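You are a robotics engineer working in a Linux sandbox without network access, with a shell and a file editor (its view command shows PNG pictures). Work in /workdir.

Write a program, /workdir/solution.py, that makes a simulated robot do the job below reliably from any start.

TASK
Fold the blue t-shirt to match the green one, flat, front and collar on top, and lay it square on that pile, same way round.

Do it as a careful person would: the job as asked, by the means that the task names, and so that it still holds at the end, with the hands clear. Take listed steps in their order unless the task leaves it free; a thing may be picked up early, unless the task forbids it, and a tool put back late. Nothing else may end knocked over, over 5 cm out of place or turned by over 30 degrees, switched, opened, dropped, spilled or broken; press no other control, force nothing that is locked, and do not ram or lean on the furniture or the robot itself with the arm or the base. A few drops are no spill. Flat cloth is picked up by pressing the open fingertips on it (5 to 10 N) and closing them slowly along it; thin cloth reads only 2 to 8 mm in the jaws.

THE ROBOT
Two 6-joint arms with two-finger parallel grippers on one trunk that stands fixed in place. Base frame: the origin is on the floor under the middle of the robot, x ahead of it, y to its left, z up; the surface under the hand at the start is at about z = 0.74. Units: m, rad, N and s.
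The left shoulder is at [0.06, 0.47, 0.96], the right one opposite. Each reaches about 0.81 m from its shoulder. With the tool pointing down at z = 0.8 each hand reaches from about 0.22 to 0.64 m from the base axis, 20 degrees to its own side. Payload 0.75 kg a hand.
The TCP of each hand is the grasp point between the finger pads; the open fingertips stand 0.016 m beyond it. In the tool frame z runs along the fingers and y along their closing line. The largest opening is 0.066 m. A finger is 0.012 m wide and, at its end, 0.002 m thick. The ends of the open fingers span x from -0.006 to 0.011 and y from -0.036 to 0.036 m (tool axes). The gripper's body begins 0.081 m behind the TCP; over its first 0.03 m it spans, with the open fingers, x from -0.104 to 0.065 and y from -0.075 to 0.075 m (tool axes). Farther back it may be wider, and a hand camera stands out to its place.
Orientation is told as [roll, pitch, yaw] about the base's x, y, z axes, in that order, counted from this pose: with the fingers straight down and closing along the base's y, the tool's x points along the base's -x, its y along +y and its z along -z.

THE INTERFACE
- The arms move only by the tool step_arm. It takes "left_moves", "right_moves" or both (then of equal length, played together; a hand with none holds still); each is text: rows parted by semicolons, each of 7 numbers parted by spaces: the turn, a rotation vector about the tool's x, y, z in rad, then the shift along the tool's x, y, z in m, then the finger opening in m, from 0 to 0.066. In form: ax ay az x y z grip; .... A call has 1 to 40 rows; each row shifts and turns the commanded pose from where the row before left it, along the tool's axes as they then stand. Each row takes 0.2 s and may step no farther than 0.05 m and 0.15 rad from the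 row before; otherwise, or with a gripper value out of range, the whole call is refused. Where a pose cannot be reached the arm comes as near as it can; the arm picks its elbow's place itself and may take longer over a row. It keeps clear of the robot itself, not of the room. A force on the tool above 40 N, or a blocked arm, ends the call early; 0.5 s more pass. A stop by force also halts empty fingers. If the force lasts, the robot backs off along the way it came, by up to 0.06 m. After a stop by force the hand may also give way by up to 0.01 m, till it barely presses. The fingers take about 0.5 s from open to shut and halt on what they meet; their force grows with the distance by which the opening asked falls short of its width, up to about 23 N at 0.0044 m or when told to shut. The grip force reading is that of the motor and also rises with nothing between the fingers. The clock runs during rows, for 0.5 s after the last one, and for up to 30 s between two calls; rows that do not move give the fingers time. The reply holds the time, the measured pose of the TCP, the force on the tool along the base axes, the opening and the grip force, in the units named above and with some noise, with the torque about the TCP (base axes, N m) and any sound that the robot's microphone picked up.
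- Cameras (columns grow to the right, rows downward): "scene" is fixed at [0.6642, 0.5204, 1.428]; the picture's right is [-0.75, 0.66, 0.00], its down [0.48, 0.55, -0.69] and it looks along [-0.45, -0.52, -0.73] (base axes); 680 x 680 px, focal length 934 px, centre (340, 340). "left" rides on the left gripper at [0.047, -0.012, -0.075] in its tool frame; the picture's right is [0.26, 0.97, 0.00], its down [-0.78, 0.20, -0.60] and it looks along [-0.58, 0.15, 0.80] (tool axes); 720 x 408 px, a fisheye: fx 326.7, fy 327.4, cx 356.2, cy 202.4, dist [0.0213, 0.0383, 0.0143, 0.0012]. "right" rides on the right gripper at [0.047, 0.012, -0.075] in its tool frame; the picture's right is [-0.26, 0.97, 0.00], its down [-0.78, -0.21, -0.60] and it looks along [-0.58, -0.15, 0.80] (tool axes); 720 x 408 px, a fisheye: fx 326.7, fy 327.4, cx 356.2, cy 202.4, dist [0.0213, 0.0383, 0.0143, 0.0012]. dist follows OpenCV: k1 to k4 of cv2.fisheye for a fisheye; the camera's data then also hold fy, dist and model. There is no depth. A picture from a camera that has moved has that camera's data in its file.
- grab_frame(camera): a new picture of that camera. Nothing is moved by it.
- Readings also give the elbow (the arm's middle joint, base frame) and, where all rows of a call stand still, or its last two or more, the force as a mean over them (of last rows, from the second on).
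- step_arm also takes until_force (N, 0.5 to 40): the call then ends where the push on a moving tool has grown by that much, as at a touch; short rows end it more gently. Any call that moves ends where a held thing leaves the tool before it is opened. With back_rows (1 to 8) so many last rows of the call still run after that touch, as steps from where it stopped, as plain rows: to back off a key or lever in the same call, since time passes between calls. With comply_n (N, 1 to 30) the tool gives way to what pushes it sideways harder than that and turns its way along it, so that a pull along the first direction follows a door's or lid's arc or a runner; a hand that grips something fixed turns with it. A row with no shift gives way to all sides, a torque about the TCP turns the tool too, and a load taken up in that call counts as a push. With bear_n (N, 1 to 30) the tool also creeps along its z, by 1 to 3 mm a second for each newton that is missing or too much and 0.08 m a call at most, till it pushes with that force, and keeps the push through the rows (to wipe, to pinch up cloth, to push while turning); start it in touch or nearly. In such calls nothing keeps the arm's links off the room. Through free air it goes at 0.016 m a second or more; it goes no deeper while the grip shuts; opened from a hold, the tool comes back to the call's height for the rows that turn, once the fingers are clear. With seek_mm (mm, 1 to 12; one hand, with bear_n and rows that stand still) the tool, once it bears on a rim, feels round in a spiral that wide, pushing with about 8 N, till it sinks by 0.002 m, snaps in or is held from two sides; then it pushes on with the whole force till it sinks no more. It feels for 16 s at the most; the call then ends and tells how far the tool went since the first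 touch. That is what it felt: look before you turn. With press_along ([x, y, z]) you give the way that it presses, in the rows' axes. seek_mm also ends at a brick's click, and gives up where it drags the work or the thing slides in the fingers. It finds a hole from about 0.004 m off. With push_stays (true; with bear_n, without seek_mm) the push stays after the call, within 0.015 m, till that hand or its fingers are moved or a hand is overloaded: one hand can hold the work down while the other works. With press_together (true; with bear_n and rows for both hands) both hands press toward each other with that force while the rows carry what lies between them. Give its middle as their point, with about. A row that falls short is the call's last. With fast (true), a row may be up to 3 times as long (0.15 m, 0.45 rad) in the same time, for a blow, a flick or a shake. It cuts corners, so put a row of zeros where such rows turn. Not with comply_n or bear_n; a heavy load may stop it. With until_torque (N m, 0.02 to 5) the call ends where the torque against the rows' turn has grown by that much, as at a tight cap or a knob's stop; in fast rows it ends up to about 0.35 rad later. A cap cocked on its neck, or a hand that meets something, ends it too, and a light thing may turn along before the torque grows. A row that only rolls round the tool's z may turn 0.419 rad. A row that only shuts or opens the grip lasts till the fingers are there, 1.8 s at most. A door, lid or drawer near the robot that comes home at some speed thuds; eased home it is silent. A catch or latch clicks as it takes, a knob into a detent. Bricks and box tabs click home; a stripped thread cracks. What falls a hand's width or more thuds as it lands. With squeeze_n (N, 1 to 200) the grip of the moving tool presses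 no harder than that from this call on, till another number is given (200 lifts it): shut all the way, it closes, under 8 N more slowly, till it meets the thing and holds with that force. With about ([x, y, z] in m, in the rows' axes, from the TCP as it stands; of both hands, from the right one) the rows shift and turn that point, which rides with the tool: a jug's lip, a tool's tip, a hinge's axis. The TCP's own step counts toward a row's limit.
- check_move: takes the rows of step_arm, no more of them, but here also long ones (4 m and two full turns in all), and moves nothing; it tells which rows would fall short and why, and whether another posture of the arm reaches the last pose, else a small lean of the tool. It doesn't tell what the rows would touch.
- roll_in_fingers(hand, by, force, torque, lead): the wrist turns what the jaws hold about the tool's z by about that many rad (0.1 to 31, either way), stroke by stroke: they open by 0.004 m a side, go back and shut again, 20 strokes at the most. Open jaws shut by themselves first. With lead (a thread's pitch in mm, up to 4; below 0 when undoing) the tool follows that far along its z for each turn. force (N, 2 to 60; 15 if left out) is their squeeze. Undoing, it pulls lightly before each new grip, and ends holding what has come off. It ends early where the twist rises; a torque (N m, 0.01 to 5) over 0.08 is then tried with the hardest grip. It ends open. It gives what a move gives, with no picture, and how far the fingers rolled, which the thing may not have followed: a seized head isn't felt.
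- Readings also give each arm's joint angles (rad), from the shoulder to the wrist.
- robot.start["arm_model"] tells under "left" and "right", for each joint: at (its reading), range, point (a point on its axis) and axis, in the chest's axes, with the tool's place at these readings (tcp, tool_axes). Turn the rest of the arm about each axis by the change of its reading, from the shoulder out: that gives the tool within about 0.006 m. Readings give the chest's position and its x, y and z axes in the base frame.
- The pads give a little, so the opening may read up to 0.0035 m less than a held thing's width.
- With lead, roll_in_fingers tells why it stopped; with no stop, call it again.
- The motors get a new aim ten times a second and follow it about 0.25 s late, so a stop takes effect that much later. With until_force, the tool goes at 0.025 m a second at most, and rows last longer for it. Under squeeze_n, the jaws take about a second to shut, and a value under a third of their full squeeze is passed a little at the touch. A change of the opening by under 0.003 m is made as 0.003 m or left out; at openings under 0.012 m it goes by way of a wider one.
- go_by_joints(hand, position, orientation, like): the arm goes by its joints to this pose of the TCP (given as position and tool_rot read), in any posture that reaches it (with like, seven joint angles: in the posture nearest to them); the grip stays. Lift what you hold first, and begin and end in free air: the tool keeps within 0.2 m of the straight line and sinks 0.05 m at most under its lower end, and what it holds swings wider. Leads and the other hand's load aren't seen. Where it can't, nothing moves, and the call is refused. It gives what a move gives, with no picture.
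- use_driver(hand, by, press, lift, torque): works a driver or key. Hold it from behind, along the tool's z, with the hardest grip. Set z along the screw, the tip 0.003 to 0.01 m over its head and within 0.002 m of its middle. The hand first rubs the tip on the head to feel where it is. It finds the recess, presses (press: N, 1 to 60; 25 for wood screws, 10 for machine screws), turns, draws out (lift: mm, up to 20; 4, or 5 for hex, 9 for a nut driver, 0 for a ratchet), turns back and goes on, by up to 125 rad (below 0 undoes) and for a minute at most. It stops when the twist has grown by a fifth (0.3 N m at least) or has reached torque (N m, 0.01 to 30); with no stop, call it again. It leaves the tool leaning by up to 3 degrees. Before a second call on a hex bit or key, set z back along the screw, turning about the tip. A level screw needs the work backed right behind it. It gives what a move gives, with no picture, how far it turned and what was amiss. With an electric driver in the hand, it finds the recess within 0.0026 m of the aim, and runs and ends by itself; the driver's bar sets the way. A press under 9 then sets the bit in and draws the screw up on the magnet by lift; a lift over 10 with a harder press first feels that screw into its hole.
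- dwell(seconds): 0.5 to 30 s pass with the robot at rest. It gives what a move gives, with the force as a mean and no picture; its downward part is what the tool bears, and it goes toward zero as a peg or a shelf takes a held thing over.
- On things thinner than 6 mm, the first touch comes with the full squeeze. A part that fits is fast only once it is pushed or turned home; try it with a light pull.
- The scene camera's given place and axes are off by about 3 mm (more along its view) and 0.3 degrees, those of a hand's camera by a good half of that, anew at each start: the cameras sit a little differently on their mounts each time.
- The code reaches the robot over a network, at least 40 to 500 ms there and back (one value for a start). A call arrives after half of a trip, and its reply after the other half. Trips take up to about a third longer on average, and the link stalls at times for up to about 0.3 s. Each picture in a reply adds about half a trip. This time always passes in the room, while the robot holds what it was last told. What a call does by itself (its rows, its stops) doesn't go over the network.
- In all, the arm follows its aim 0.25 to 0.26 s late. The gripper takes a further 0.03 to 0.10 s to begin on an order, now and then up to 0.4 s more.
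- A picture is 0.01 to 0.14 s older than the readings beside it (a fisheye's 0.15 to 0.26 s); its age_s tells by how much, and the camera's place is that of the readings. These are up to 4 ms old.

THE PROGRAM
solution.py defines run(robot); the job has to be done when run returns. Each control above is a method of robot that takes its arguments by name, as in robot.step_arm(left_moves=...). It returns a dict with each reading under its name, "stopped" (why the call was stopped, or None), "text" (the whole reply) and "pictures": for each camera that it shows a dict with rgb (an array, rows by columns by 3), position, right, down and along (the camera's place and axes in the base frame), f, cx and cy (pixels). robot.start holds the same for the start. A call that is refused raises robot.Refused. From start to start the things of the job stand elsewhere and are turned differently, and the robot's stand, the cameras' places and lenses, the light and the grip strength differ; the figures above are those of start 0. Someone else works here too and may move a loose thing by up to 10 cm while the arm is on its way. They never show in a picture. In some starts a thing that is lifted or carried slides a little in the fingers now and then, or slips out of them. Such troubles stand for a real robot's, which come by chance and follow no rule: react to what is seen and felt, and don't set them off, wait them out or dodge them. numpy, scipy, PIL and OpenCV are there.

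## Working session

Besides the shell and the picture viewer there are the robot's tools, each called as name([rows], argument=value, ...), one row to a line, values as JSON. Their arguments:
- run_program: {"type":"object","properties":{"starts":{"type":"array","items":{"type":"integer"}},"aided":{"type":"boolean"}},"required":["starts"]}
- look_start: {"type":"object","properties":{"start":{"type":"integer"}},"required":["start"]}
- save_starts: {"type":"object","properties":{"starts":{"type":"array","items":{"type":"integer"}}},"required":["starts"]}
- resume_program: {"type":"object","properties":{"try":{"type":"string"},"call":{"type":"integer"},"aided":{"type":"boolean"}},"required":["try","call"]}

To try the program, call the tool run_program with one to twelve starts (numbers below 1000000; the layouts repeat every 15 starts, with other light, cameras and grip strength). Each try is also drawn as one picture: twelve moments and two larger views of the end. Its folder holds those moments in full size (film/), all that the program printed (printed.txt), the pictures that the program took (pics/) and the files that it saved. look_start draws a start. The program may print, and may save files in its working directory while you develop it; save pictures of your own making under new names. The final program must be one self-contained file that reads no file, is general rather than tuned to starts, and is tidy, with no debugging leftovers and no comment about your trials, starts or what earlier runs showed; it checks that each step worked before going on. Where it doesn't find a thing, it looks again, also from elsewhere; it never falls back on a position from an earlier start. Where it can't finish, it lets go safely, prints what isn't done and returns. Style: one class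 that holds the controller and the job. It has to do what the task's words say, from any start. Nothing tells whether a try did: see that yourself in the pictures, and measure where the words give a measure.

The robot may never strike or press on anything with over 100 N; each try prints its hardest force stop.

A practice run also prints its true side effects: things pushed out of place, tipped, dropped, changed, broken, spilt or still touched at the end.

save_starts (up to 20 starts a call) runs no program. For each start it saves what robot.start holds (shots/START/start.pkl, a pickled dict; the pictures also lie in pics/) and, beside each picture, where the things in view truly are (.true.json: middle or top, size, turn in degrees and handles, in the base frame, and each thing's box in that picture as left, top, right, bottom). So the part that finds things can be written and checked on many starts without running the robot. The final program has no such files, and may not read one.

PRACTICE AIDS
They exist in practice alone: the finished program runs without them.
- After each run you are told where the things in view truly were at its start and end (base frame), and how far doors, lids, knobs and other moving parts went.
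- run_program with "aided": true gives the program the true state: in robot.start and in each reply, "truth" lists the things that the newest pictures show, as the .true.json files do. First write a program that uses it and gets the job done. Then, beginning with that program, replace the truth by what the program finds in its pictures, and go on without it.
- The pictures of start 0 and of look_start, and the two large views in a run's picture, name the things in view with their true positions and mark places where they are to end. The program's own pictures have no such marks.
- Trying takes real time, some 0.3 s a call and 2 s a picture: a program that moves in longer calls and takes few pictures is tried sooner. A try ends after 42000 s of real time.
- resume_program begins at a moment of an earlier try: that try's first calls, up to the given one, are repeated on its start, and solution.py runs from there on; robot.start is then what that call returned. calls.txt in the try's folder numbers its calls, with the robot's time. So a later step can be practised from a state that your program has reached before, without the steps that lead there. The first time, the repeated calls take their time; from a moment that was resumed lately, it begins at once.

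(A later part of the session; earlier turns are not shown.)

View /workdir/runs/022_start46/film.png

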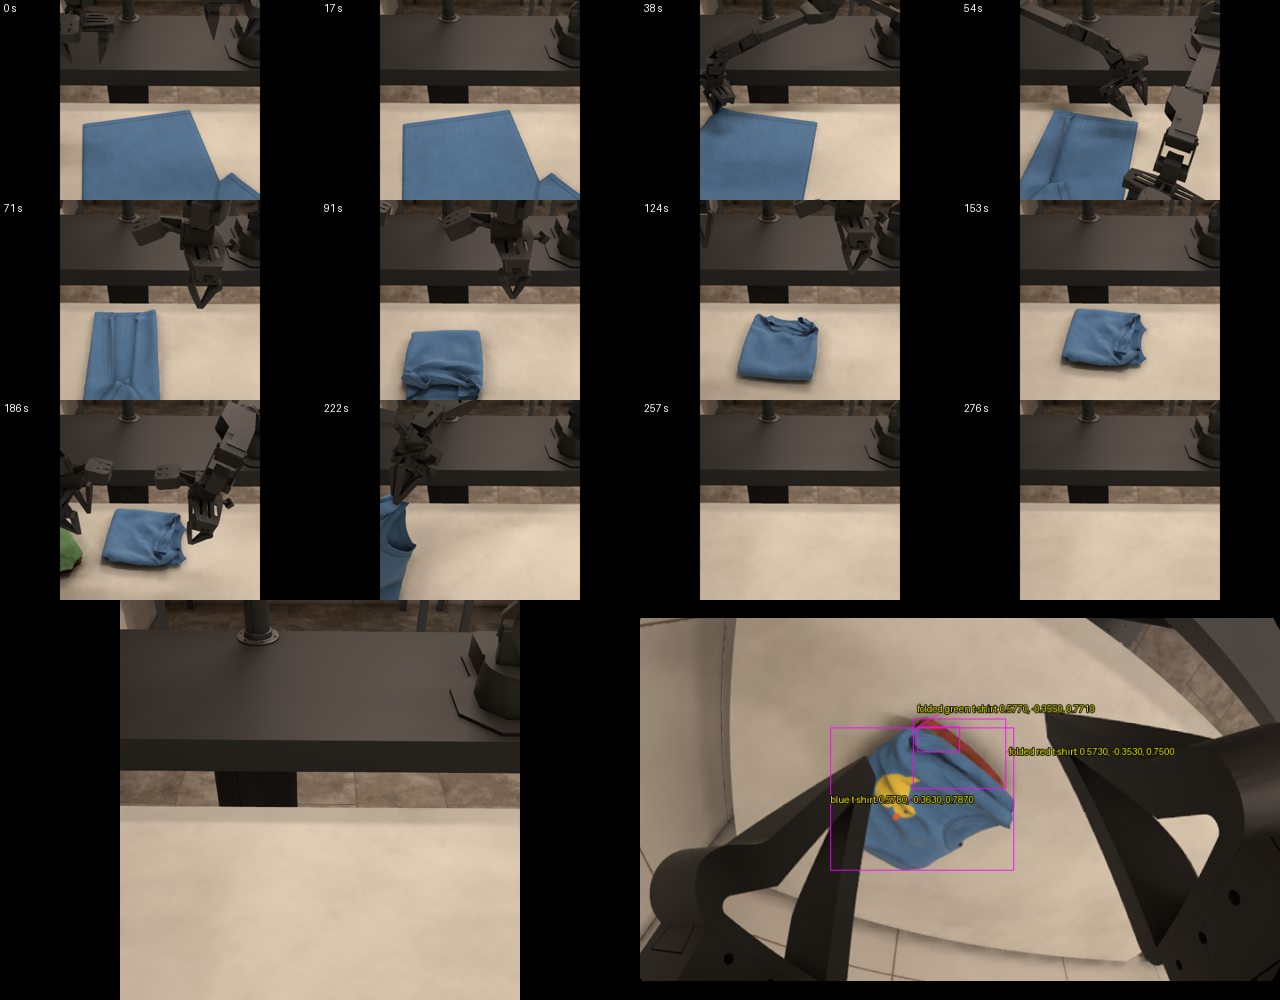

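```bash
cd /workdir; ls dev | head -100; ls runs | tail -30; wc -l dev/main.py
```

```text
base.py
base2.py
base3.py
base4.py
base5.py
cal.py
cal2.py
cal3.py
calres.py
col.py
crease.py
cv.py
dry.sh
e1.py
e10.py
e2.py
e3.py
e4.py
e5.py
e6.py
e7.py
e8.py
e9.py
ed.py
ends
fake.py
fake2.py
feat.py
fin.py
flap.py
geo.py
hang.py
hemend.py
hemtr.py
hemv.py
hs.py
hs2.py
hv.py
hv2.py
hv3.py
hv4.py
hyp.py
keys.py
lg.py
log.pkl
log.txt
main.py
main15.py
main16.py
main17.py
main18.py
main19.py
main20.py
main21.py
main22.py
mk.sh
ov.py
p1.py
p2.py
pg.py
plan.py
push.py
recv.py
reg.py
replay.py
score.py
sheet.py
show.py
side.py
sil.py
sil2.py
sil3.py
sil4.py
sil5.py
st.py
stage.py
stage2.py
tab.py
un.py
variants.py
wrap.py
020_start21
020_start22
020_start23
020_start26
020_start27
020_start29
021_start30
021_start31
021_start32
021_start33
021_start34
021_start35
021_start37
021_start38
021_start39
021_start40
021_start43
021_start44
022_start45
022_start46
022_start47
022_start48
022_start49
022_start51
022_start52
022_start53
022_start54
022_start57
022_start58
022_start59
1015 dev/main.py
```

```bash
cd /workdir; cat dev/main.py | sed -n 1,420p
```

```text
"""Fold the blue t-shirt like the green one and lay it square on the pile.

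The shirt lies flat, back up, with its hem toward the robot. Both hands fold
its sides in and its hem up to the collar, turn the packet half round on the
table, lift it by the fold and lay it down front up. As the pile lies out of
the left hand's reach, it is slid nearer for this and slid back afterwards.

A frame is [x, y, angle] on the table. In a shirt's frame u runs from the hem
to the collar and v to the left. A shape is a shirt's frame followed, for the
left and the right side, by the u and |v| of the near corner and the |v| of the
crease at the shoulder, or by three NaN where that side lies open.
A pose is [x, y, z, yaw, lean x, lean y, opening] of the fingertips.
"""
import re
from collections import namedtuple

import cv2
import numpy as np
from scipy.optimize import least_squares
from scipy.spatial.transform import Rotation
from scipy.stats import qmc

rad = np.radians
KEEP = np.nan

# The robot
SIDE = {"left": 1, "right": -1}
SHOULDER = {hand: np.array([0.06, 0.47 * s, 0.96]) for hand, s in SIDE.items()}
UPPER_ARM, FOREARM, HAND, FINGERTIP, OPEN = 0.3058, 0.300, 0.216, 0.016, 0.066
POINTING_DOWN = np.diag([-1.0, 1.0, -1.0])
GRIPPER_HULL = np.array(
    [(x, y, -0.097) for x in (-0.012, 0.012) for y in (-0.075, 0.075)]
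    + [(x, y, z) for x in (-0.104, 0.065) for y in (-0.012, 0.012) for z in (-0.097, -0.127)])
TRUNK_FRONT = 0.190
JOINT_ERROR = rad([1.0, 0.7, 0.7, 3.0, 2.0, 4.0])  # how far the joints may truly lie from their readings
SAG = 0.018  # how far a rising hand stays below its command
FREE = 0.047  # the length of a row in free air

# The table and the shirts
TABLE, PILE_TOP = 0.740, 0.782
HIDDEN, OTHER, BLUE, GREEN = range(4)
RIM_ON_PILE = {GREEN: PILE_TOP - 0.016, BLUE: PILE_TOP + 0.010}
PATTERN = np.array([(0.0, 0.1665), (0.262, 0.1665), (0.247, 0.207), (0.340, 0.259), (0.402, 0.150),
                    (0.437, 0.068), (0.450, 0.054), (0.439, 0.028), (0.436, 0.0)])  # half a flat shirt's outline
HEM_CORNER, CUFF_CORNER = PATTERN[0], PATTERN[3]
LENGTH, SHOULDER_U = 0.450, 0.425
CREASE = {1: slice(3, 6), -1: slice(6, 9)}
LIES_OPEN, FOLDED = [np.nan] * 3, [0.221, 0.0945, 0.0945]
TOLERANCE = 0.025

# The folds. What is added to half the pile's width, at the hem and at the shoulder, to aim a side's crease:
FIRST_CREASE, SECOND_CREASE, CREASE_WANTED = (-0.010, 0.011), (-0.003, 0.004), (-0.008, -0.002)
# The way of a side: the part done, the part of the full height, and the part of the sag that is made up for.
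ARC = (0.275, 0.83, 1), (0.5, 1, 1), (0.725, 0.85, 0.5), (0.9, 0.51, 0), (0.985, 0.24, 0)
SIDES_AT_X = 0.283  # where the hem lies while the sides are folded
CORNER_BITE, WRIST_TURN = 0.033, 35  # cloth taken at a corner; degrees by which the hem's hand turns and leans
Pinch = namedtuple("Pinch", "bite inset tilt splay rim over thickness")
HEM_PINCH = Pinch(bite=0.040, inset=0.030, tilt=37, splay=15, rim=0.008, over=0.11, thickness=0.0)
FOLD_PINCH = Pinch(bite=0.032, inset=0.030, tilt=33, splay=0, rim=0.011, over=0.14, thickness=0.0042)
HANG_PITCH, HANG_TILT, HANG_SPLAY = 28, 17, -12  # degrees that the hands add while the packet hangs
LAY_OFFSET = np.array([0.008, -0.006, rad(-3)])  # where to aim in the pile's frame
ASKEW = 0.007  # with its collar end farther off the pile's middle, the packet is laid anew


def unit(vector):
    return np.asarray(vector, float) / np.linalg.norm(vector)


def wrap(angle):
    return (angle + np.pi) % (2 * np.pi) - np.pi


def heading(angle):
    return np.stack([np.cos(angle), np.sin(angle)], -1)


def bearing(vector):
    return np.arctan2(vector[1], vector[0])


def turned(points, angle):
    points = np.asarray(points, float)
    return points[..., :1] * heading(angle) + points[..., 1:] * heading(angle + np.pi / 2)


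def place(frame, points):
    """Points given in a frame, on the table."""
    return frame[..., :2] + turned(points, frame[..., 2])


def local(frame, points):
    """Points on the table, in a frame."""
    return turned(points - frame[:2], -frame[2])


def outline(shape):
    """The polygon of a shape on the table."""
    halves = []
    for side, (near, near_v, far_v) in zip((1, -1), shape[3:].reshape(2, 3)):
        half = PATTERN
        if not np.isnan(near):
            shoulder = np.interp(far_v, PATTERN[[5, 4], 1], PATTERN[[5, 4], 0])
            half = np.vstack([(near, near_v), (shoulder, far_v), PATTERN[5:]])
        halves.append(half * [1, side])
    return place(shape, np.vstack([halves[0], halves[1][-2::-1]]))


def fold_end(shape):
    """The left and the right corner at the end away from the collar."""
    return outline(shape)[[0, -1]]


def box(shape):
    """The frame in the middle of a folded shape, and its length and width."""
    left, right = shape[3:].reshape(2, 3)
    near = fold_end(shape).mean(0)
    angle = bearing(place(shape, (SHOULDER_U, (left[2] - right[2]) / 2)) - near)
    length = (place(shape, (LENGTH, 0)) - near) @ heading(angle)
    size = np.array([length, (left[1:].sum() + right[1:].sum()) / 2])
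    return np.r_[near + length / 2 * heading(angle), angle], size


def shifted(shape, shift):
    """A frame, shape or pose, moved along the table."""
    return np.r_[shape[:2] + shift, shape[2:]]


def carried(shape, start, end):
    """A shape after the motion that takes one frame to another."""
    return np.r_[place(end, local(start, shape[:2])), shape[2] + end[2] - start[2], shape[3:]]


def distances(polygon, points):
    """Signed distances of points from a polygon's edge."""
    edges = np.roll(polygon, -1, 0) - polygon
    gaps = points[:, None] - polygon
    along = np.clip((gaps * edges).sum(-1) / (edges * edges).sum(-1), 0, 1)
    gaps = gaps - along[..., None] * edges
    lengths = np.hypot(gaps[..., 0], gaps[..., 1])
    rows, nearest = np.arange(len(points)), lengths.argmin(1)
    gaps, edges = gaps[rows, nearest], edges[nearest]
    return lengths[rows, nearest] * np.sign(gaps[:, 1] * edges[:, 0] - gaps[:, 0] * edges[:, 1])


def robust_fit(residuals, count):
    """Parameters, in units of their spread, that make most residuals (in m) small."""
    x = np.zeros(count)
    for scale, loss in ((0.02, "soft_l1"), (0.008, "cauchy"), (0.003, "cauchy")):
        x = least_squares(lambda y: np.r_[residuals(y), 0.008 * y], x, loss=loss, f_scale=scale, max_nfev=12).x
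    return x


def pose(xy=(KEEP, KEEP), z=KEEP, yaw=KEEP, lean=(KEEP, KEEP), grip=KEEP):
    """A pose; what is left out stays as it is."""
    return np.array([xy[0], xy[1], z, yaw, lean[0], lean[1], grip], float)


def leaning(degrees, toward):
    return rad(degrees) * heading(toward)


def tilted(xy, z, yaw, degrees=0.0, grip=KEEP):
    return pose(xy, z, yaw, leaning(degrees, yaw), grip)


def tool_axes(p):
    turn = Rotation.from_rotvec([p[5], -p[4], 0]) * Rotation.from_rotvec([0, 0, p[3]])
    return turn.as_matrix() @ POINTING_DOWN


def pose_at(tip, axes, like):
    """The pose with this tip and these axes that has the turn and the opening of another."""
    lean = np.arccos(np.clip(-axes[2, 2], -1, 1)) * heading(bearing(axes[:2, 2]))
    upright = Rotation.from_rotvec([-lean[1], lean[0], 0]).as_matrix() @ axes
    return pose(tip, tip[2], like[3] + wrap(bearing(-upright[:, 0]) - like[3]), lean, like[6])


def displaced(p, twist):
    return pose_at(p[:3] + twist[3:], Rotation.from_rotvec(twist[:3]).as_matrix() @ tool_axes(p), p)


def facing(hand, xy, z, angle, tilt, pitch=0.0, splay=0.0, grip=KEEP):
    """A pose that is tilted toward the other hand and closes along the angle, toward which it is pitched."""
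    upright = tilted(xy, z, angle - SIDE[hand] * rad(90 + splay), tilt, grip)
    return displaced(upright, np.r_[leaning(pitch, angle - np.pi / 2), np.zeros(4)])


def arm_links(hand, p):
    """The wrist from the shoulder, and the directions of upper arm, forearm and hand."""
    lean = np.hypot(p[..., 4], p[..., 5])[..., None] + 1e-9
    fingers = np.concatenate([p[..., 4:6] * np.sin(lean) / lean, -np.cos(lean)], -1)
    wrist = p[..., :3] - HAND * fingers - SHOULDER[hand]
    radius = np.hypot(wrist[..., 0], wrist[..., 1])[..., None]
    span = np.clip(np.hypot(radius, wrist[..., 2:]), 0.1, 0.605)
    links = []
    for sign, a, b in ((1, UPPER_ARM, FOREARM), (-1, FOREARM, UPPER_ARM)):
        rise = np.arctan2(wrist[..., 2:], radius) + sign * np.arccos((a * a + span ** 2 - b * b) / (2 * a * span))
        links.append(np.concatenate([wrist[..., :2] / radius * np.cos(rise), np.sin(rise)], -1))
    return wrist, links[0], links[1], fingers


def strain(hand, p):
    """Above zero where the arm is overstretched, cramped, at its shoulder's stop or straight at the wrist."""
    wrist, upper, fore, fingers = arm_links(hand, p)
    bend = np.arccos(np.clip((fore * fingers).sum(-1), -1, 1))
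    return np.maximum.reduce([np.abs(np.linalg.norm(wrist, axis=-1) - 0.383) - 0.203,
                              0.1 * (rad(10) - np.arcsin(upper[..., 2])), 0.1 * (rad(18) - bend)])


def within_reach(hand, p, slack=0.0):
    """The pose, leaning outward by as much as the arm needs."""
    if strain(hand, p) <= slack:
        return p
    leans = np.array(sorted(np.arange(-30, 70, 0.5), key=abs))
    options = np.tile(p, (len(leans), 1))
    options[:, 4:6] += rad(leans)[:, None] * unit(p[:2] - SHOULDER[hand][:2])
    return options[np.argmin(np.maximum(strain(hand, options), slack))]


def joint_twists(hand, p):
    """The turn and the shift of the fingertips for each radian of each joint."""
    wrist, upper, fore, fingers = arm_links(hand, p)
    across = unit([-wrist[1], wrist[0], 0])
    axes = np.array([(0, 0, 1), across, across, fore, unit(np.cross(fore, fingers)), fingers])
    points = SHOULDER[hand] + np.array([np.zeros(3), np.zeros(3), UPPER_ARM * upper, wrist, wrist, wrist])
    return np.hstack([axes, np.cross(axes, p[:3] - points)])


def clears_trunk(p, front):
    hull = p[:3] + GRIPPER_HULL @ tool_axes(p).T
    return ((hull[:, 0] > front) | (hull[:, 2] > 0.85)).all()


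def step_row(a, b):
    """The row of step_arm that leads from one pose to another."""
    axes_a, axes_b = tool_axes(a), tool_axes(b)
    shift = b[:3] - FINGERTIP * axes_b[:, 2] - a[:3] + FINGERTIP * axes_a[:, 2]
    return np.r_[Rotation.from_matrix(axes_a.T @ axes_b).as_rotvec(), axes_a.T @ shift, b[6]]


class ShirtFolder:
    """Drives the two arms by what the hand cameras show, and does the job with them."""

    def __init__(self, robot):
        self.robot = robot
        self.reply = robot.start
        self.joint_errors = {hand: np.zeros(6) for hand in SIDE}
        self.sent = {hand: self.read_pose(hand, pose(yaw=0.0, grip=OPEN)) for hand in SIDE}
        self.aim = dict(self.sent)
        self.trunk = TRUNK_FRONT + 0.004
        self.rays = {}
        self.fingers = {}
        self.to_do = ["fold the sides in", "fold the hem up", "lay the shirt square on the pile"]

    # Moving

    def read_pose(self, hand, like):
        axes = Rotation.from_euler("xyz", self.reply[hand + "_tool_rot"]).as_matrix() @ POINTING_DOWN
        return pose_at(np.array(self.reply[hand + "_position"]) + FINGERTIP * axes[:, 2], axes, like)

    def true_pose(self, hand):
        read = self.read_pose(hand, self.sent[hand])
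        return displaced(read, self.joint_errors[hand] @ joint_twists(hand, read))

    def motor_pose(self, hand, wanted):
        """What to ask of the motors so that the fingertips truly come to a pose."""
        wanted = p = within_reach(hand, wanted)
        for _ in range(2):
            p = displaced(wanted, -self.joint_errors[hand] @ joint_twists(hand, p))
        return within_reach(hand, p, 0.003)

    @staticmethod
    def rows_between(start, end, step):
        """The poses, by hand, of the rows that lead from one set of poses to another."""
        count = max(max(np.linalg.norm((end[h] - start[h])[:3]) / step,
                        np.linalg.norm((end[h] - start[h])[3:6]) / 0.146) for h in start)
        way = [start]
        for part in np.linspace(0, 1, int(count) + 2)[1:]:
            a = way[-1]
            b = {h: within_reach(h, start[h] + (end[h] - start[h]) * part, 0.008) for h in start}
            rows = [step_row(a[h], b[h]) for h in start]
            pieces = max(max(np.linalg.norm(r[:3]) / 0.148, np.linalg.norm(r[3:6]) / 0.049) for r in rows)
            way += [{h: a[h] + (b[h] - a[h]) * f for h in start} for f in np.linspace(0, 1, int(pieces) + 2)[1:]]
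        return way[1:]

    def play(self, way):
        """Run rows to these motor poses, passing over a few that fall short. False if the arms were held up."""
        hands, shortfalls = list(way[0]), 0
        while way:
            poses, way = [self.sent] + way[:40], way[40:]
            moves = {hand + "_moves": ";".join(" ".join(f"{value:.5f}" for value in step_row(a[hand], b[hand]))
                                               for a, b in zip(poses, poses[1:])) for hand in hands}
            self.reply = self.robot.step_arm(**moves)
            self.sent = {**self.sent, **poses[-1]}
            short = re.search(r"hand out of reach.*?row (\d+)", self.reply["text"])
            if not (short or self.reply["stopped"]):
                continue
            here = {hand: self.read_pose(hand, self.sent[hand]) for hand in hands}
            self.sent.update(here)
            shortfalls += 1
            if "robot's body" in self.reply["text"]:
                self.trunk = min(self.trunk + 0.003, TRUNK_FRONT + 0.03)
            if self.reply["stopped"] or shortfalls > 6:
                self.aim.update({hand: self.true_pose(hand) for hand in hands})
                return False
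            way = poses[int(short[1]) + 1:] + way
            way[:1] = self.rows_between(here, way[0], 0.02) if way else []
        return True

    def move(self, *keys, rest=0):
        """Go through keys of (poses by hand, length of a row), then stand still for some rows."""
        hands = [hand for hand in SIDE if any(hand in poses for poses, _ in keys)]
        way = [{hand: self.sent[hand] for hand in hands}]
        for poses, step in keys:
            end = dict(way[-1])
            for hand, p in poses.items():
                self.aim[hand] = np.where(np.isnan(p), self.aim[hand], p)
                end[hand] = self.motor_pose(hand, self.aim[hand])
            way += self.rows_between(way[-1], end, step)
        return self.play(way[1:] + way[-1:] * rest)

    def set_grip(self, hands, opening):
        for _ in range(2):
            for hand in hands:
                self.aim[hand] = np.r_[self.aim[hand][:6], opening]
            if self.play([{hand: np.r_[self.sent[hand][:6], opening] for hand in hands}]):
                return

    def holds(self, hand, thickness=0.0):
        return max(thickness, 0.0006) < self.reply[hand + "_opening"] < 0.025

    def lifted(self, z=0.89):
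        """The key that takes both hands straight up, clear of the cloth and the pile."""
        return {hand: pose(z=max(self.aim[hand][2], z)) for hand in SIDE}, 0.04

    def parked(self, hand):
        return tilted((0.34, 0.40 * SIDE[hand]), 1.03, -SIDE[hand] * rad(40), grip=OPEN)

    # Seeing

    def look(self, camera, close=False):
        """A view: each pixel's label, with the camera's place as the motors tell it.

        What is dark counts as hidden. In a close view that holds for the hand's own fingers only, not for shadows.
        """
        picture = self.robot.grab_frame(camera=camera)["pictures"][camera]
        if camera not in self.rays:
            self.rays[camera] = self.pixel_rays(picture)
        view = {"camera": camera, "place": np.array(picture["position"], float),
                "axes": np.array([picture["right"], picture["down"], picture["along"]], float).T}
        if camera in SIDE:
            read = self.read_pose(camera, self.sent[camera])
            view["tip"], view["twists"] = read[:3], joint_twists(camera, read)
        image = cv2.GaussianBlur(picture["rgb"], (0, 0), 0.8).astype(np.float32) + 1
        spots, _ = self.on_plane(view, self.rays[camera][::6, ::6].reshape(-1, 3), TABLE)
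        colours = image[::6, ::6].reshape(-1, 3)
        on_table = (np.abs(spots[:, 0] - 0.55) < 0.32) & (np.abs(spots[:, 1]) < 0.6)
        colours = colours[on_table] if on_table.sum() > 100 else colours
        pale = colours.min(1)
        image /= np.median(colours[pale >= 0.8 * np.percentile(pale, 98)], axis=0)
        red, green, blue = np.moveaxis(image, -1, 0)
        bright = image.max(-1)
        labels = np.where((bright > 0.42) | ((red > 1.6 * green) & (red > 0.2)), OTHER, HIDDEN).astype(np.uint8)
        labels[(blue > 1.45 * red) & (bright > 0.25)] = BLUE
        labels[(green > 1.18 * red) & (green > 1.2 * blue) & (bright > 0.2)] = GREEN
        printed = ((red > 1.9 * blue) & (green > 1.6 * blue) & (green > 0.45)).astype(np.uint8)
        labels[cv2.dilate(cv2.erode(printed, np.ones((5, 5))), np.ones((35, 35))) > 0] = HIDDEN
        view["labels"] = labels = cv2.medianBlur(labels, 3)
        if camera in SIDE and self.reply[camera + "_opening"] > OPEN - 0.004:
            self.fingers[camera] = self.fingers.get(camera, 0) + np.where(labels == HIDDEN, 1, -1)
            if close:
                shaded = np.where((blue > 1.45 * red) & (bright > 0.12), BLUE, OTHER)
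                labels[labels == HIDDEN] = shaded[labels == HIDDEN]
                labels[cv2.dilate((self.fingers[camera] > 0).astype(np.uint8), np.ones((5, 5))) > 0] = HIDDEN
        return view

    @staticmethod
    def pixel_rays(picture):
        height, width = picture["rgb"].shape[:2]
        columns, rows = np.meshgrid(np.arange(width), np.arange(height))
        flat = np.stack([(columns - picture["cx"]) / picture["f"],
                         (rows - picture["cy"]) / picture.get("fy", picture["f"])], -1)
        if picture.get("model") == "fisheye":
            flat = cv2.fisheye.undistortPoints(flat, np.eye(3), np.array(picture["dist"], float))
        rays = np.dstack([flat, np.ones((height, width))])
        return rays / np.linalg.norm(rays, axis=-1, keepdims=True)

    def on_plane(self, view, rays, z, joint_errors=None):
        """Where a view's rays meet a level plane, and the sine of their slope."""
        origin, axes = view["place"], view["axes"]
        if view["camera"] in SIDE:
            twist = (joint_errors or self.joint_errors)[view["camera"]] @ view["twists"]
            turn = Rotation.from_rotvec(twist[:3]).as_matrix()
            origin, axes = view["tip"] + twist[3:] + turn @ (origin - view["tip"]), turn @ axes
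        rays = rays @ axes.T
        slope = np.maximum(-rays[:, 2], 0.02)
        return origin[:2] + rays[:, :2] * ((origin[2] - z) / slope)[:, None], slope

    def edge_rays(self, view, colour):
        """The rays to the rim of a colour, except where the robot or the print makes that rim."""
        labels = view["labels"]
        patch = cv2.morphologyEx((labels == colour).astype(np.uint8), cv2.MORPH_OPEN, np.ones((5, 5)))
        rim = cv2.morphologyEx(patch, cv2.MORPH_GRADIENT, cv2.getStructuringElement(cv2.MORPH_CROSS, (3, 3)))
        hidden = cv2.morphologyEx((labels == HIDDEN).astype(np.uint8), cv2.MORPH_OPEN, np.ones((5, 5)))
        return self.rays[view["camera"]][(rim > 0) & (cv2.dilate(hidden, np.ones((9, 9))) == 0)]

    def edge_points(self, views, colour, z):
        """The rim of a colour on the table, one point to a small cell."""
        points = [np.zeros((0, 2))]
        for view in views:
            spots, slope = self.on_plane(view, self.edge_rays(view, colour), z)
            spots = spots[slope > 0.6]
            points.append(spots[np.unique(np.round(spots / 0.004), axis=0, return_index=True)[1]])
        return np.vstack(points)

    def search(self, views, colour, z, shape, sweep):
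        """The shape, moved to where it best covers a colour when turned by up to sweep degrees."""
        cell, corner, cells = 0.01, np.array([-0.2, -1.1]), (160, 220)
        votes = np.zeros(cells, np.float32)
        for view in views:
```

```bash
cd /workdir; cat dev/main.py | sed -n 420,720p
```

```text
        for view in views:
            labels = view["labels"][::3, ::3].ravel()
            spots, slope = self.on_plane(view, self.rays[view["camera"]][::3, ::3].reshape(-1, 3), z)
            index = np.round((spots - corner) / cell).astype(int)
            seen = (labels != HIDDEN) & (slope > 0.4) & ((index >= 0) & (index < cells)).all(1)
            np.add.at(votes, tuple(index[seen].T), np.where(labels[seen] == colour, 1, -1))
        middle = np.r_[outline(shape).mean(0), 0.0]
        matches = []
        for turn in rad(np.arange(-sweep, sweep + 1, 5)):
            polygon = np.round(outline(carried(shape, middle, np.array([0.4, 0.4, turn]))) / cell)
            stamp = cv2.fillPoly(np.zeros((81, 81), np.float32), [polygon[:, ::-1].astype(np.int32)], 1)
            scores = cv2.matchTemplate(np.sign(votes), stamp, cv2.TM_CCORR)
            best = np.array(np.unravel_index(scores.argmax(), scores.shape))
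            matches.append((scores.max(), *(corner + cell * best + 0.4), turn))
        return carried(shape, middle, np.array(max(matches)[1:]))

    def measure(self, views, colour, z, guess, sweep, give=0.015):
        """The shape that best fits the rim of a colour, its creases giving a little, and the share that it fits."""
        shape = self.search(views, colour, z, guess, sweep)
        rim = self.edge_points(views, colour, z)
        points = rim[np.abs(distances(outline(shape), rim)) < 0.06]
        if len(points) < 60:
            return shape, 0.0
        middle = np.r_[outline(shape).mean(0), 0.0]

        def varied(x):
            cut = shape + np.r_[0, 0, 0, give * x[3:]]
            return carried(cut, middle, middle + x[:3] * [0.03, 0.03, rad(6)])

        shape = varied(robust_fit(lambda x: distances(outline(varied(x)), points), 9))
        gaps = np.abs(distances(outline(shape), rim))
        return shape, (gaps[gaps < 0.2] < 0.012).mean()

    def viewpoint(self, hand, xy, z, yaw, tilt=0.0):
        """A pose to look from, drawn in toward the shoulder until the hand needs little more lean."""
        p = tilted((max(xy[0], 0.28), xy[1]), z, yaw, tilt, OPEN)
        while strain(hand, p) > 0.025:
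            p[:2] -= 0.01 * unit(p[:2] - SHOULDER[hand][:2])
        return p

    def find_blue(self, z, *guesses, give=0.015):
        """Look down on the blue shirt from both sides, and from elsewhere if need be, for the shape that fits it."""
        polygon = outline(guesses[0])
        middle = (polygon.min(0) + polygon.max(0)) / 2
        spread = max(0.155, 0.4 * np.ptp(polygon[:, 1]))
        views = []
        for height, wider, enough in ((1.03, 0.0, 0.82), (1.10, 0.08, 0.72), (1.00, 0.04, 0.62)):
            poses = {hand: self.viewpoint(hand, middle + [0, s * (spread + wider)], height, -s * np.pi / 2)
                     for hand, s in SIDE.items()}
            apart = {hand: np.r_[KEEP, (self.aim[hand][1:] + p[1:]) / 2] for hand, p in poses.items()}
            apart = {hand: np.r_[p[:2], max(p[2], 0.92), p[3:]] for hand, p in apart.items()}
            self.move(self.lifted(), (apart, FREE), (poses, FREE), rest=2)
            views += [self.look(hand) for hand in SIDE]
            fits = [self.measure(views, BLUE, z, guess, 30, give) for guess in guesses]
            shape, share = max(fits, key=lambda fit: fit[1])
            if share > enough:
                return shape
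        raise RuntimeError("the blue shirt does not lie as it should")

    def find_pile(self, guess, colour=GREEN, give=0.015):
        """Look down on the pile's top shirt with the right hand, and from elsewhere if need be."""
        self.move(self.lifted(), ({"left": self.parked("left")}, FREE))
        frame, views = box(guess)[0], []
        for shift in ((-0.11, 0.02), (-0.05, 0.03), (-0.07, 0.12), (-0.07, -0.12)):
            self.move(({"right": self.viewpoint("right", place(frame, shift), 1.04, wrap(frame[2]), -8)}, FREE), rest=2)
            views.append(self.look("right"))
            if len(views) > 1:
                shape, share = self.measure(views, colour, RIM_ON_PILE[colour], guess, 40, give)
                if share > 0.6:
                    return shape
        raise RuntimeError("the pile cannot be made out")

    def corner_shift(self, hand, shape, corner, z):
        """How far a corner lies from where it is expected, seen from close by; None if it is not there."""
        polygon = outline(shape)
        points = self.edge_points([self.look(hand, close=True)], BLUE, z)
        points = points[np.linalg.norm(points - corner, axis=1) < 0.06]
        if len(points) < 10:
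            return None
        shift = 0.02 * robust_fit(lambda x: distances(polygon, points - 0.02 * x), 2)
        return shift if (np.abs(distances(polygon, points - shift)) < 0.008).mean() > 0.5 else None

    def sideways_miss(self, frame):
        """How far left of the pile's frame the packet's collar end lies, as the hands that hold its fold see it."""
        sides = []
        for hand, s in SIDE.items():
            view = self.look(hand)
            cloth = cv2.erode((view["labels"] == BLUE).astype(np.uint8), np.ones((3, 3))) > 0
            u, v = local(frame, self.on_plane(view, self.rays[hand][cloth], PILE_TOP + 0.005)[0]).T
            sides.append(np.max(s * v, where=(np.abs(u - 0.10) < 0.03) & (np.abs(v) < 0.17), initial=0.0))
        return (sides[0] - sides[1]) / 2 if min(sides) > 0.04 else 0.0

    def survey(self, middle, height):
        """Views of the table from all cameras, then of the flat shirt from all round, and that shirt's rough shape."""
        self.move(({hand: self.viewpoint(hand, middle + np.array([0, 0.22 * s]), height, -s * np.pi / 2)
                    for hand, s in SIDE.items()}, FREE), rest=2)
        views = [self.look(camera) for camera in ("scene", "left", "right")]
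        shirt = self.search(views, BLUE, TABLE, np.r_[middle, 0.0, LIES_OPEN, LIES_OPEN], 60)
        if np.linalg.norm(outline(shirt).mean(0) - middle) > 0.4:
            return views, shirt
        stations = (0.10, 0.24, 0.92, -80, 25), (0.24, 0.19, 0.94, -10, 0), (0.22, 0.14, 1.02, 60, -15)
        for u, v, z, yaw, tilt in stations:
            self.move(({hand: self.viewpoint(hand, place(shirt, (u, s * v)), z, s * rad(yaw), tilt)
                        for hand, s in SIDE.items()}, FREE), rest=2)
            views += [self.look(hand) for hand in SIDE]
        return views, self.search(views, BLUE, TABLE, shirt, 30)

    def calibrate(self, views, shirt):
        """Find the joints' errors from the flat shirt's outline. Gives its shape, or None if the views disagree."""
        rims = []
        for view in views:
            rays = self.edge_rays(view, BLUE)
            spots, slope = self.on_plane(view, rays, TABLE)
            rays = rays[(slope > 0.4) & (np.abs(distances(outline(shirt), spots)) < 0.1)]
            rims.append(rays[::len(rays) // 120 + 1])
        if sum(map(len, rims)) < 400:
            return None

        def unpack(x):
            errors = {"left": JOINT_ERROR * x[:6], "right": JOINT_ERROR * x[6:12]}
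            return errors, shirt + np.r_[x[12:15] * [0.05, 0.05, rad(10)], np.zeros(6)]

        def residuals(x):
            errors, moved = unpack(x)
            spots, slopes = zip(*(self.on_plane(v, r, TABLE + 0.002, errors) for v, r in zip(views, rims)))
            spots = (spots[0] + 0.002 * x[15:],) + spots[1:]
            return distances(outline(moved), np.vstack(spots)) * np.concatenate(slopes)

        x = robust_fit(residuals, 17)
        if np.percentile(np.abs(residuals(x)), 75) > 0.005:
            return None
        self.joint_errors, shirt = unpack(x)
        self.aim = {hand: self.true_pose(hand) for hand in SIDE}
        return shirt

    def find_shirt_and_pile(self):
        """The shapes of the flat blue shirt and of the green one, looked for from up to three places."""
        for middle, height in (((0.40, 0.08), 1.06), ((0.42, -0.04), 1.10), ((0.38, 0.18), 1.10)):
            views, shirt = self.survey(middle, height)
            shirt = self.calibrate(views, shirt)
            if shirt is not None and sum((view["labels"] == GREEN).sum() for view in views) > 3000:
                pile = self.search(views, GREEN, RIM_ON_PILE[GREEN], np.r_[np.zeros(3), FOLDED, FOLDED], 40)
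                pile = self.find_pile(pile)
                return self.find_blue(TABLE + 0.003, shirt), pile
        raise RuntimeError("the flat blue shirt and the pile cannot be made out")

    # Handling cloth

    def pinch(self, shape, grasps, z, depth, over=0.11, back=0.0, thickness=0.0, seen_again=False):
        """Pinch the cloth with both hands. grasps holds by hand the pose, the corner and the way out of it.

        Each hand first checks on its corner, from as far back as is asked. It tries again, with a
        deeper bite, if it holds less than the thickness of all the layers.
        """
        def hover(hand, height):
            p = grasps[hand][0]
            lean = p[4:6] - leaning(450 * back, p[3])
            return pose(p[:2] + shifts[hand] - back * heading(p[3]), TABLE + height, p[3], lean, OPEN)

        shifts = {hand: np.zeros(2) for hand in grasps}
        self.move(self.lifted(TABLE + over), ({hand: hover(hand, over) for hand in shifts}, FREE))
        for attempt in range(3):
            self.move(({hand: hover(hand, 0.05 + back / 3) for hand in shifts}, 0.03), rest=2)
            presses = {}
            for hand in shifts:
                p, corner, out = grasps[hand]
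                shift = self.corner_shift(hand, shifted(shape, shifts[hand]), corner + shifts[hand], z)
                if shift is not None:
                    shifts[hand] = shifts[hand] + shift
                elif not seen_again:
                    return self.let_go()
                xy = p[:2] + shifts[hand] - 0.004 * unit(p[:2] - SHOULDER[hand][:2]) - 0.004 * attempt * out
                lean = p[4:6] - rad(1.5 + 2 * attempt) * out
                presses[hand] = pose(xy, TABLE - depth - 0.002 * attempt, p[3], lean, p[6])
            above = {hand: np.r_[p[:2], TABLE + 0.035 + back / 2, p[3:]] for hand, p in presses.items()}
            self.move((above, 0.008 + back / 5), ({hand: pose(z=TABLE + 0.01) for hand in presses}, 0.015),
                      (presses, 0.012))
            hard = [hand for hand in presses if np.linalg.norm(self.reply[hand + "_ft_force"]) > 18]
            if hard:
                self.move(({hand: pose(z=self.aim[hand][2] + 0.004) for hand in hard}, 0.01))
            self.set_grip(presses, 0.0)
            shifts = {hand: shift for hand, shift in shifts.items() if not self.holds(hand, thickness * (attempt < 2))}
            if not shifts:
                return True
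            self.set_grip(shifts, 0.03)
            self.move(({hand: pose(z=TABLE + 0.05) for hand in shifts}, 0.03))
        return self.let_go()

    def let_go(self):
        """Open both hands and lift them off. Always False, as it ends a step that went wrong."""
        self.set_grip(SIDE, 0.04)
        self.move(self.lifted())
        return False

    def put_down(self, keys):
        """Take what is still held down those of these rising keys that lie below the hands."""
        below = [key for key in keys if key[0]["left"][2] < self.aim["left"][2]]
        if below:
            self.move(*below[::-1])

    def slide(self, poses, centre, shift, turn, depth, spread=0.0):
        """Press the shut fingers on the cloth and slide it, turning it about a centre."""
        def key(part, z):
            return {hand: pose(centre + part * shift + (1 + part * spread) * turned(p[:2] - centre, part * turn),
                               TABLE + z, p[3] + part * turn, turned(p[4:6], part * turn), 0.0)
                    for hand, p in poses.items()}

        if self.move(self.lifted(), (key(0, 0.10), FREE), (key(0, 0.03), 0.035), (key(0, -depth), 0.015)):
            self.move(*[(key(part, 0.004 - depth), 0.022) for part in (0.25, 0.5, 0.75, 1.0)])
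        self.move(self.lifted(TABLE + 0.10))

    # Folding the sides

    def corner_grasp(self, hand, side, shirt, corner, out):
        """How to pinch a corner of the flat shirt: (pose, corner, way out) and the point held, or None."""
        corner, out = place(shirt, corner * [1, side]), turned(unit(out) * [1, side], shirt[2])
        opening = CORNER_BITE + 0.007
        options = sorted(((turn, tilt) for turn in range(-35, 36, 5) for tilt in range(-14, 45, 2)),
                         key=lambda option: option[0] ** 2 + option[1] ** 2)
        for turn, tilt in options:
            yaw = shirt[2] + wrap(bearing(out) - side * np.pi / 2 - shirt[2]) + rad(turn)
            closing = side * heading(yaw + np.pi / 2)
            inner = corner - CORNER_BITE * unit(out + closing)
            ahead = np.interp(tilt, [-15, 0, 15], [-0.003, 0.004, 0.011])
            p = tilted(inner + closing * (opening / 2 + 0.001) + ahead * heading(yaw), TABLE - 0.01, yaw, tilt, opening)
            reached = strain(hand, p) <= 0 and p[0] > TRUNK_FRONT + 0.04
            if reached and clears_trunk(self.motor_pose(hand, p), self.trunk):
                return (p, corner, closing), np.abs(local(shirt, inner))
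        return None

    def side_grasps(self, side, shirt):
        """By hand, the grasps of one side's cuff (by that side's hand) and hem; None if out of reach."""
        grasps = {hand: self.corner_grasp(hand, side, shirt, CUFF_CORNER, (0.27, 0.96)) if s == side
                  else self.corner_grasp(hand, side, shirt, HEM_CORNER, (-1, 1))
                  for hand, s in SIDE.items()}
        return grasps if all(grasps.values()) else None

    def bring_in_reach(self, side, shirt):
        """Slide the shirt by the least that lets both hands pinch one side of it."""
        shifts = sorted(((x, y) for x in np.arange(-0.12, 0.13, 0.02) for y in np.arange(-0.12, 0.13, 0.04)),
                        key=lambda shift: np.hypot(shift[0], 1.5 * shift[1]))
        for shift in map(np.array, shifts):
            if all(self.side_grasps(side, shifted(shirt, shift + (spare, 0))) for spare in (-0.02, 0.012)):
                break
        else:
            raise RuntimeError("the shirt lies out of reach")

        def pressing(u, v):
            return {hand: tilted(place(shirt, (u, v * s)), TABLE, -s * rad(52)) for hand, s in SIDE.items()}

        def cost(spot):
            strains = [strain(hand, shifted(p, by)) for hand, p in pressing(*spot).items() for by in (0.0, shift)]
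            return max(*strains, 0.10) - 0.3 * spot[0] + 0.01 * spot[1]

        ahead = [(0.335, v) for v in np.arange(0.125, 0.21, 0.01)] + [(0.29, 0.125), (0.24, 0.125)]
        u, v = min(ahead, key=cost) if shift[0] >= 0 else (0.08, 0.125)
        self.slide(pressing(u, v), place(shirt, (u, 0)), shift, 0.0, 0.010, spread=0.04)
        return shifted(shirt, shift)

    def fold_side(self, side, shirt, grasps, goal, hem, shoulder):
        """Draw the shirt taut to a goal frame by one side and fold that side in, with its crease at these |v|."""
        slant = (shoulder - hem) / SHOULDER_U
        drag, arc = [{} for _ in range(5)], [{} for _ in range(5)]
        for hand, (_, (u, v)) in grasps.items():
            cuff = SIDE[hand] == side
            start = self.aim[hand]
            yaw = start[3] + goal[2] - shirt[2]
            over_pile = cuff and side < 0
            height, slack = (0.07, 0.02) if over_pile else (0.035, 0.007) if cuff else (0.022, 0.006)
            end = within_reach(hand, tilted(place(goal, (u, side * (v - slack))), TABLE + height, yaw, grip=0.0))
            for key, part in zip(drag, (0.12, 0.3, 0.5, 0.75, 1.0)):
                key[hand] = start + (end - start) * np.array([part, part, 0, part ** 2, part ** 2, part ** 2, 1])
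                key[hand][2] = TABLE + height * min(1, 0.5 + part) + (SAG if cuff or side < 0 else SAG / 3)
            flap = v - hem - slant * u
            last = goal[2] - (0 if cuff else side * rad(WRIST_TURN))
            lean = leaning(0 if cuff else WRIST_TURN, last + side * np.pi / 2)
            peak = flap * (0.82 if cuff else 0.9)
            for key, (part, rise, sag) in zip(arc, ARC):
                xy = place(goal, (u + 2 * flap * slant * part, side * (v - 2 * flap * part)))
                z = TABLE + max(height * (part < 0.5), peak * rise, 0.028) + SAG * sag
                key[hand] = pose(xy, z, yaw + (last - yaw) * part, lean * part, 0.0)
        unfolded = np.r_[goal, shirt[3:]]
        folded = unfolded.copy()
        folded[CREASE[side]] = 0.0, hem, shoulder
        if self.move(*[(key, 0.025) for key in drag]) and self.move(*[(key, 0.03) for key in arc]):
            self.set_grip(SIDE, 0.03)
            inward = heading(goal[2] - side * np.pi / 2)
            wipes = {hand: (0.02, 0.025) if s == side else (0.04, 0.012) for hand, s in SIDE.items()}
            self.move(({hand: pose(self.aim[hand][:2] + along * inward, self.aim[hand][2] + up)
                        for hand, (along, up) in wipes.items()}, 0.02))
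        else:
            self.move(({hand: np.r_[p[:2], TABLE + 0.03, p[3:]] for hand, p in drag[-1].items()}, 0.03))
            self.let_go()
        return self.find_blue(TABLE + 0.005, folded, unfolded)

    def fold_sides(self, shirt, width):
        """Fold both sides in to a width.

        The second crease makes up for half of the first one's error, but for a narrow shoulder: that
        would put the collar further off the middle.
        """
```

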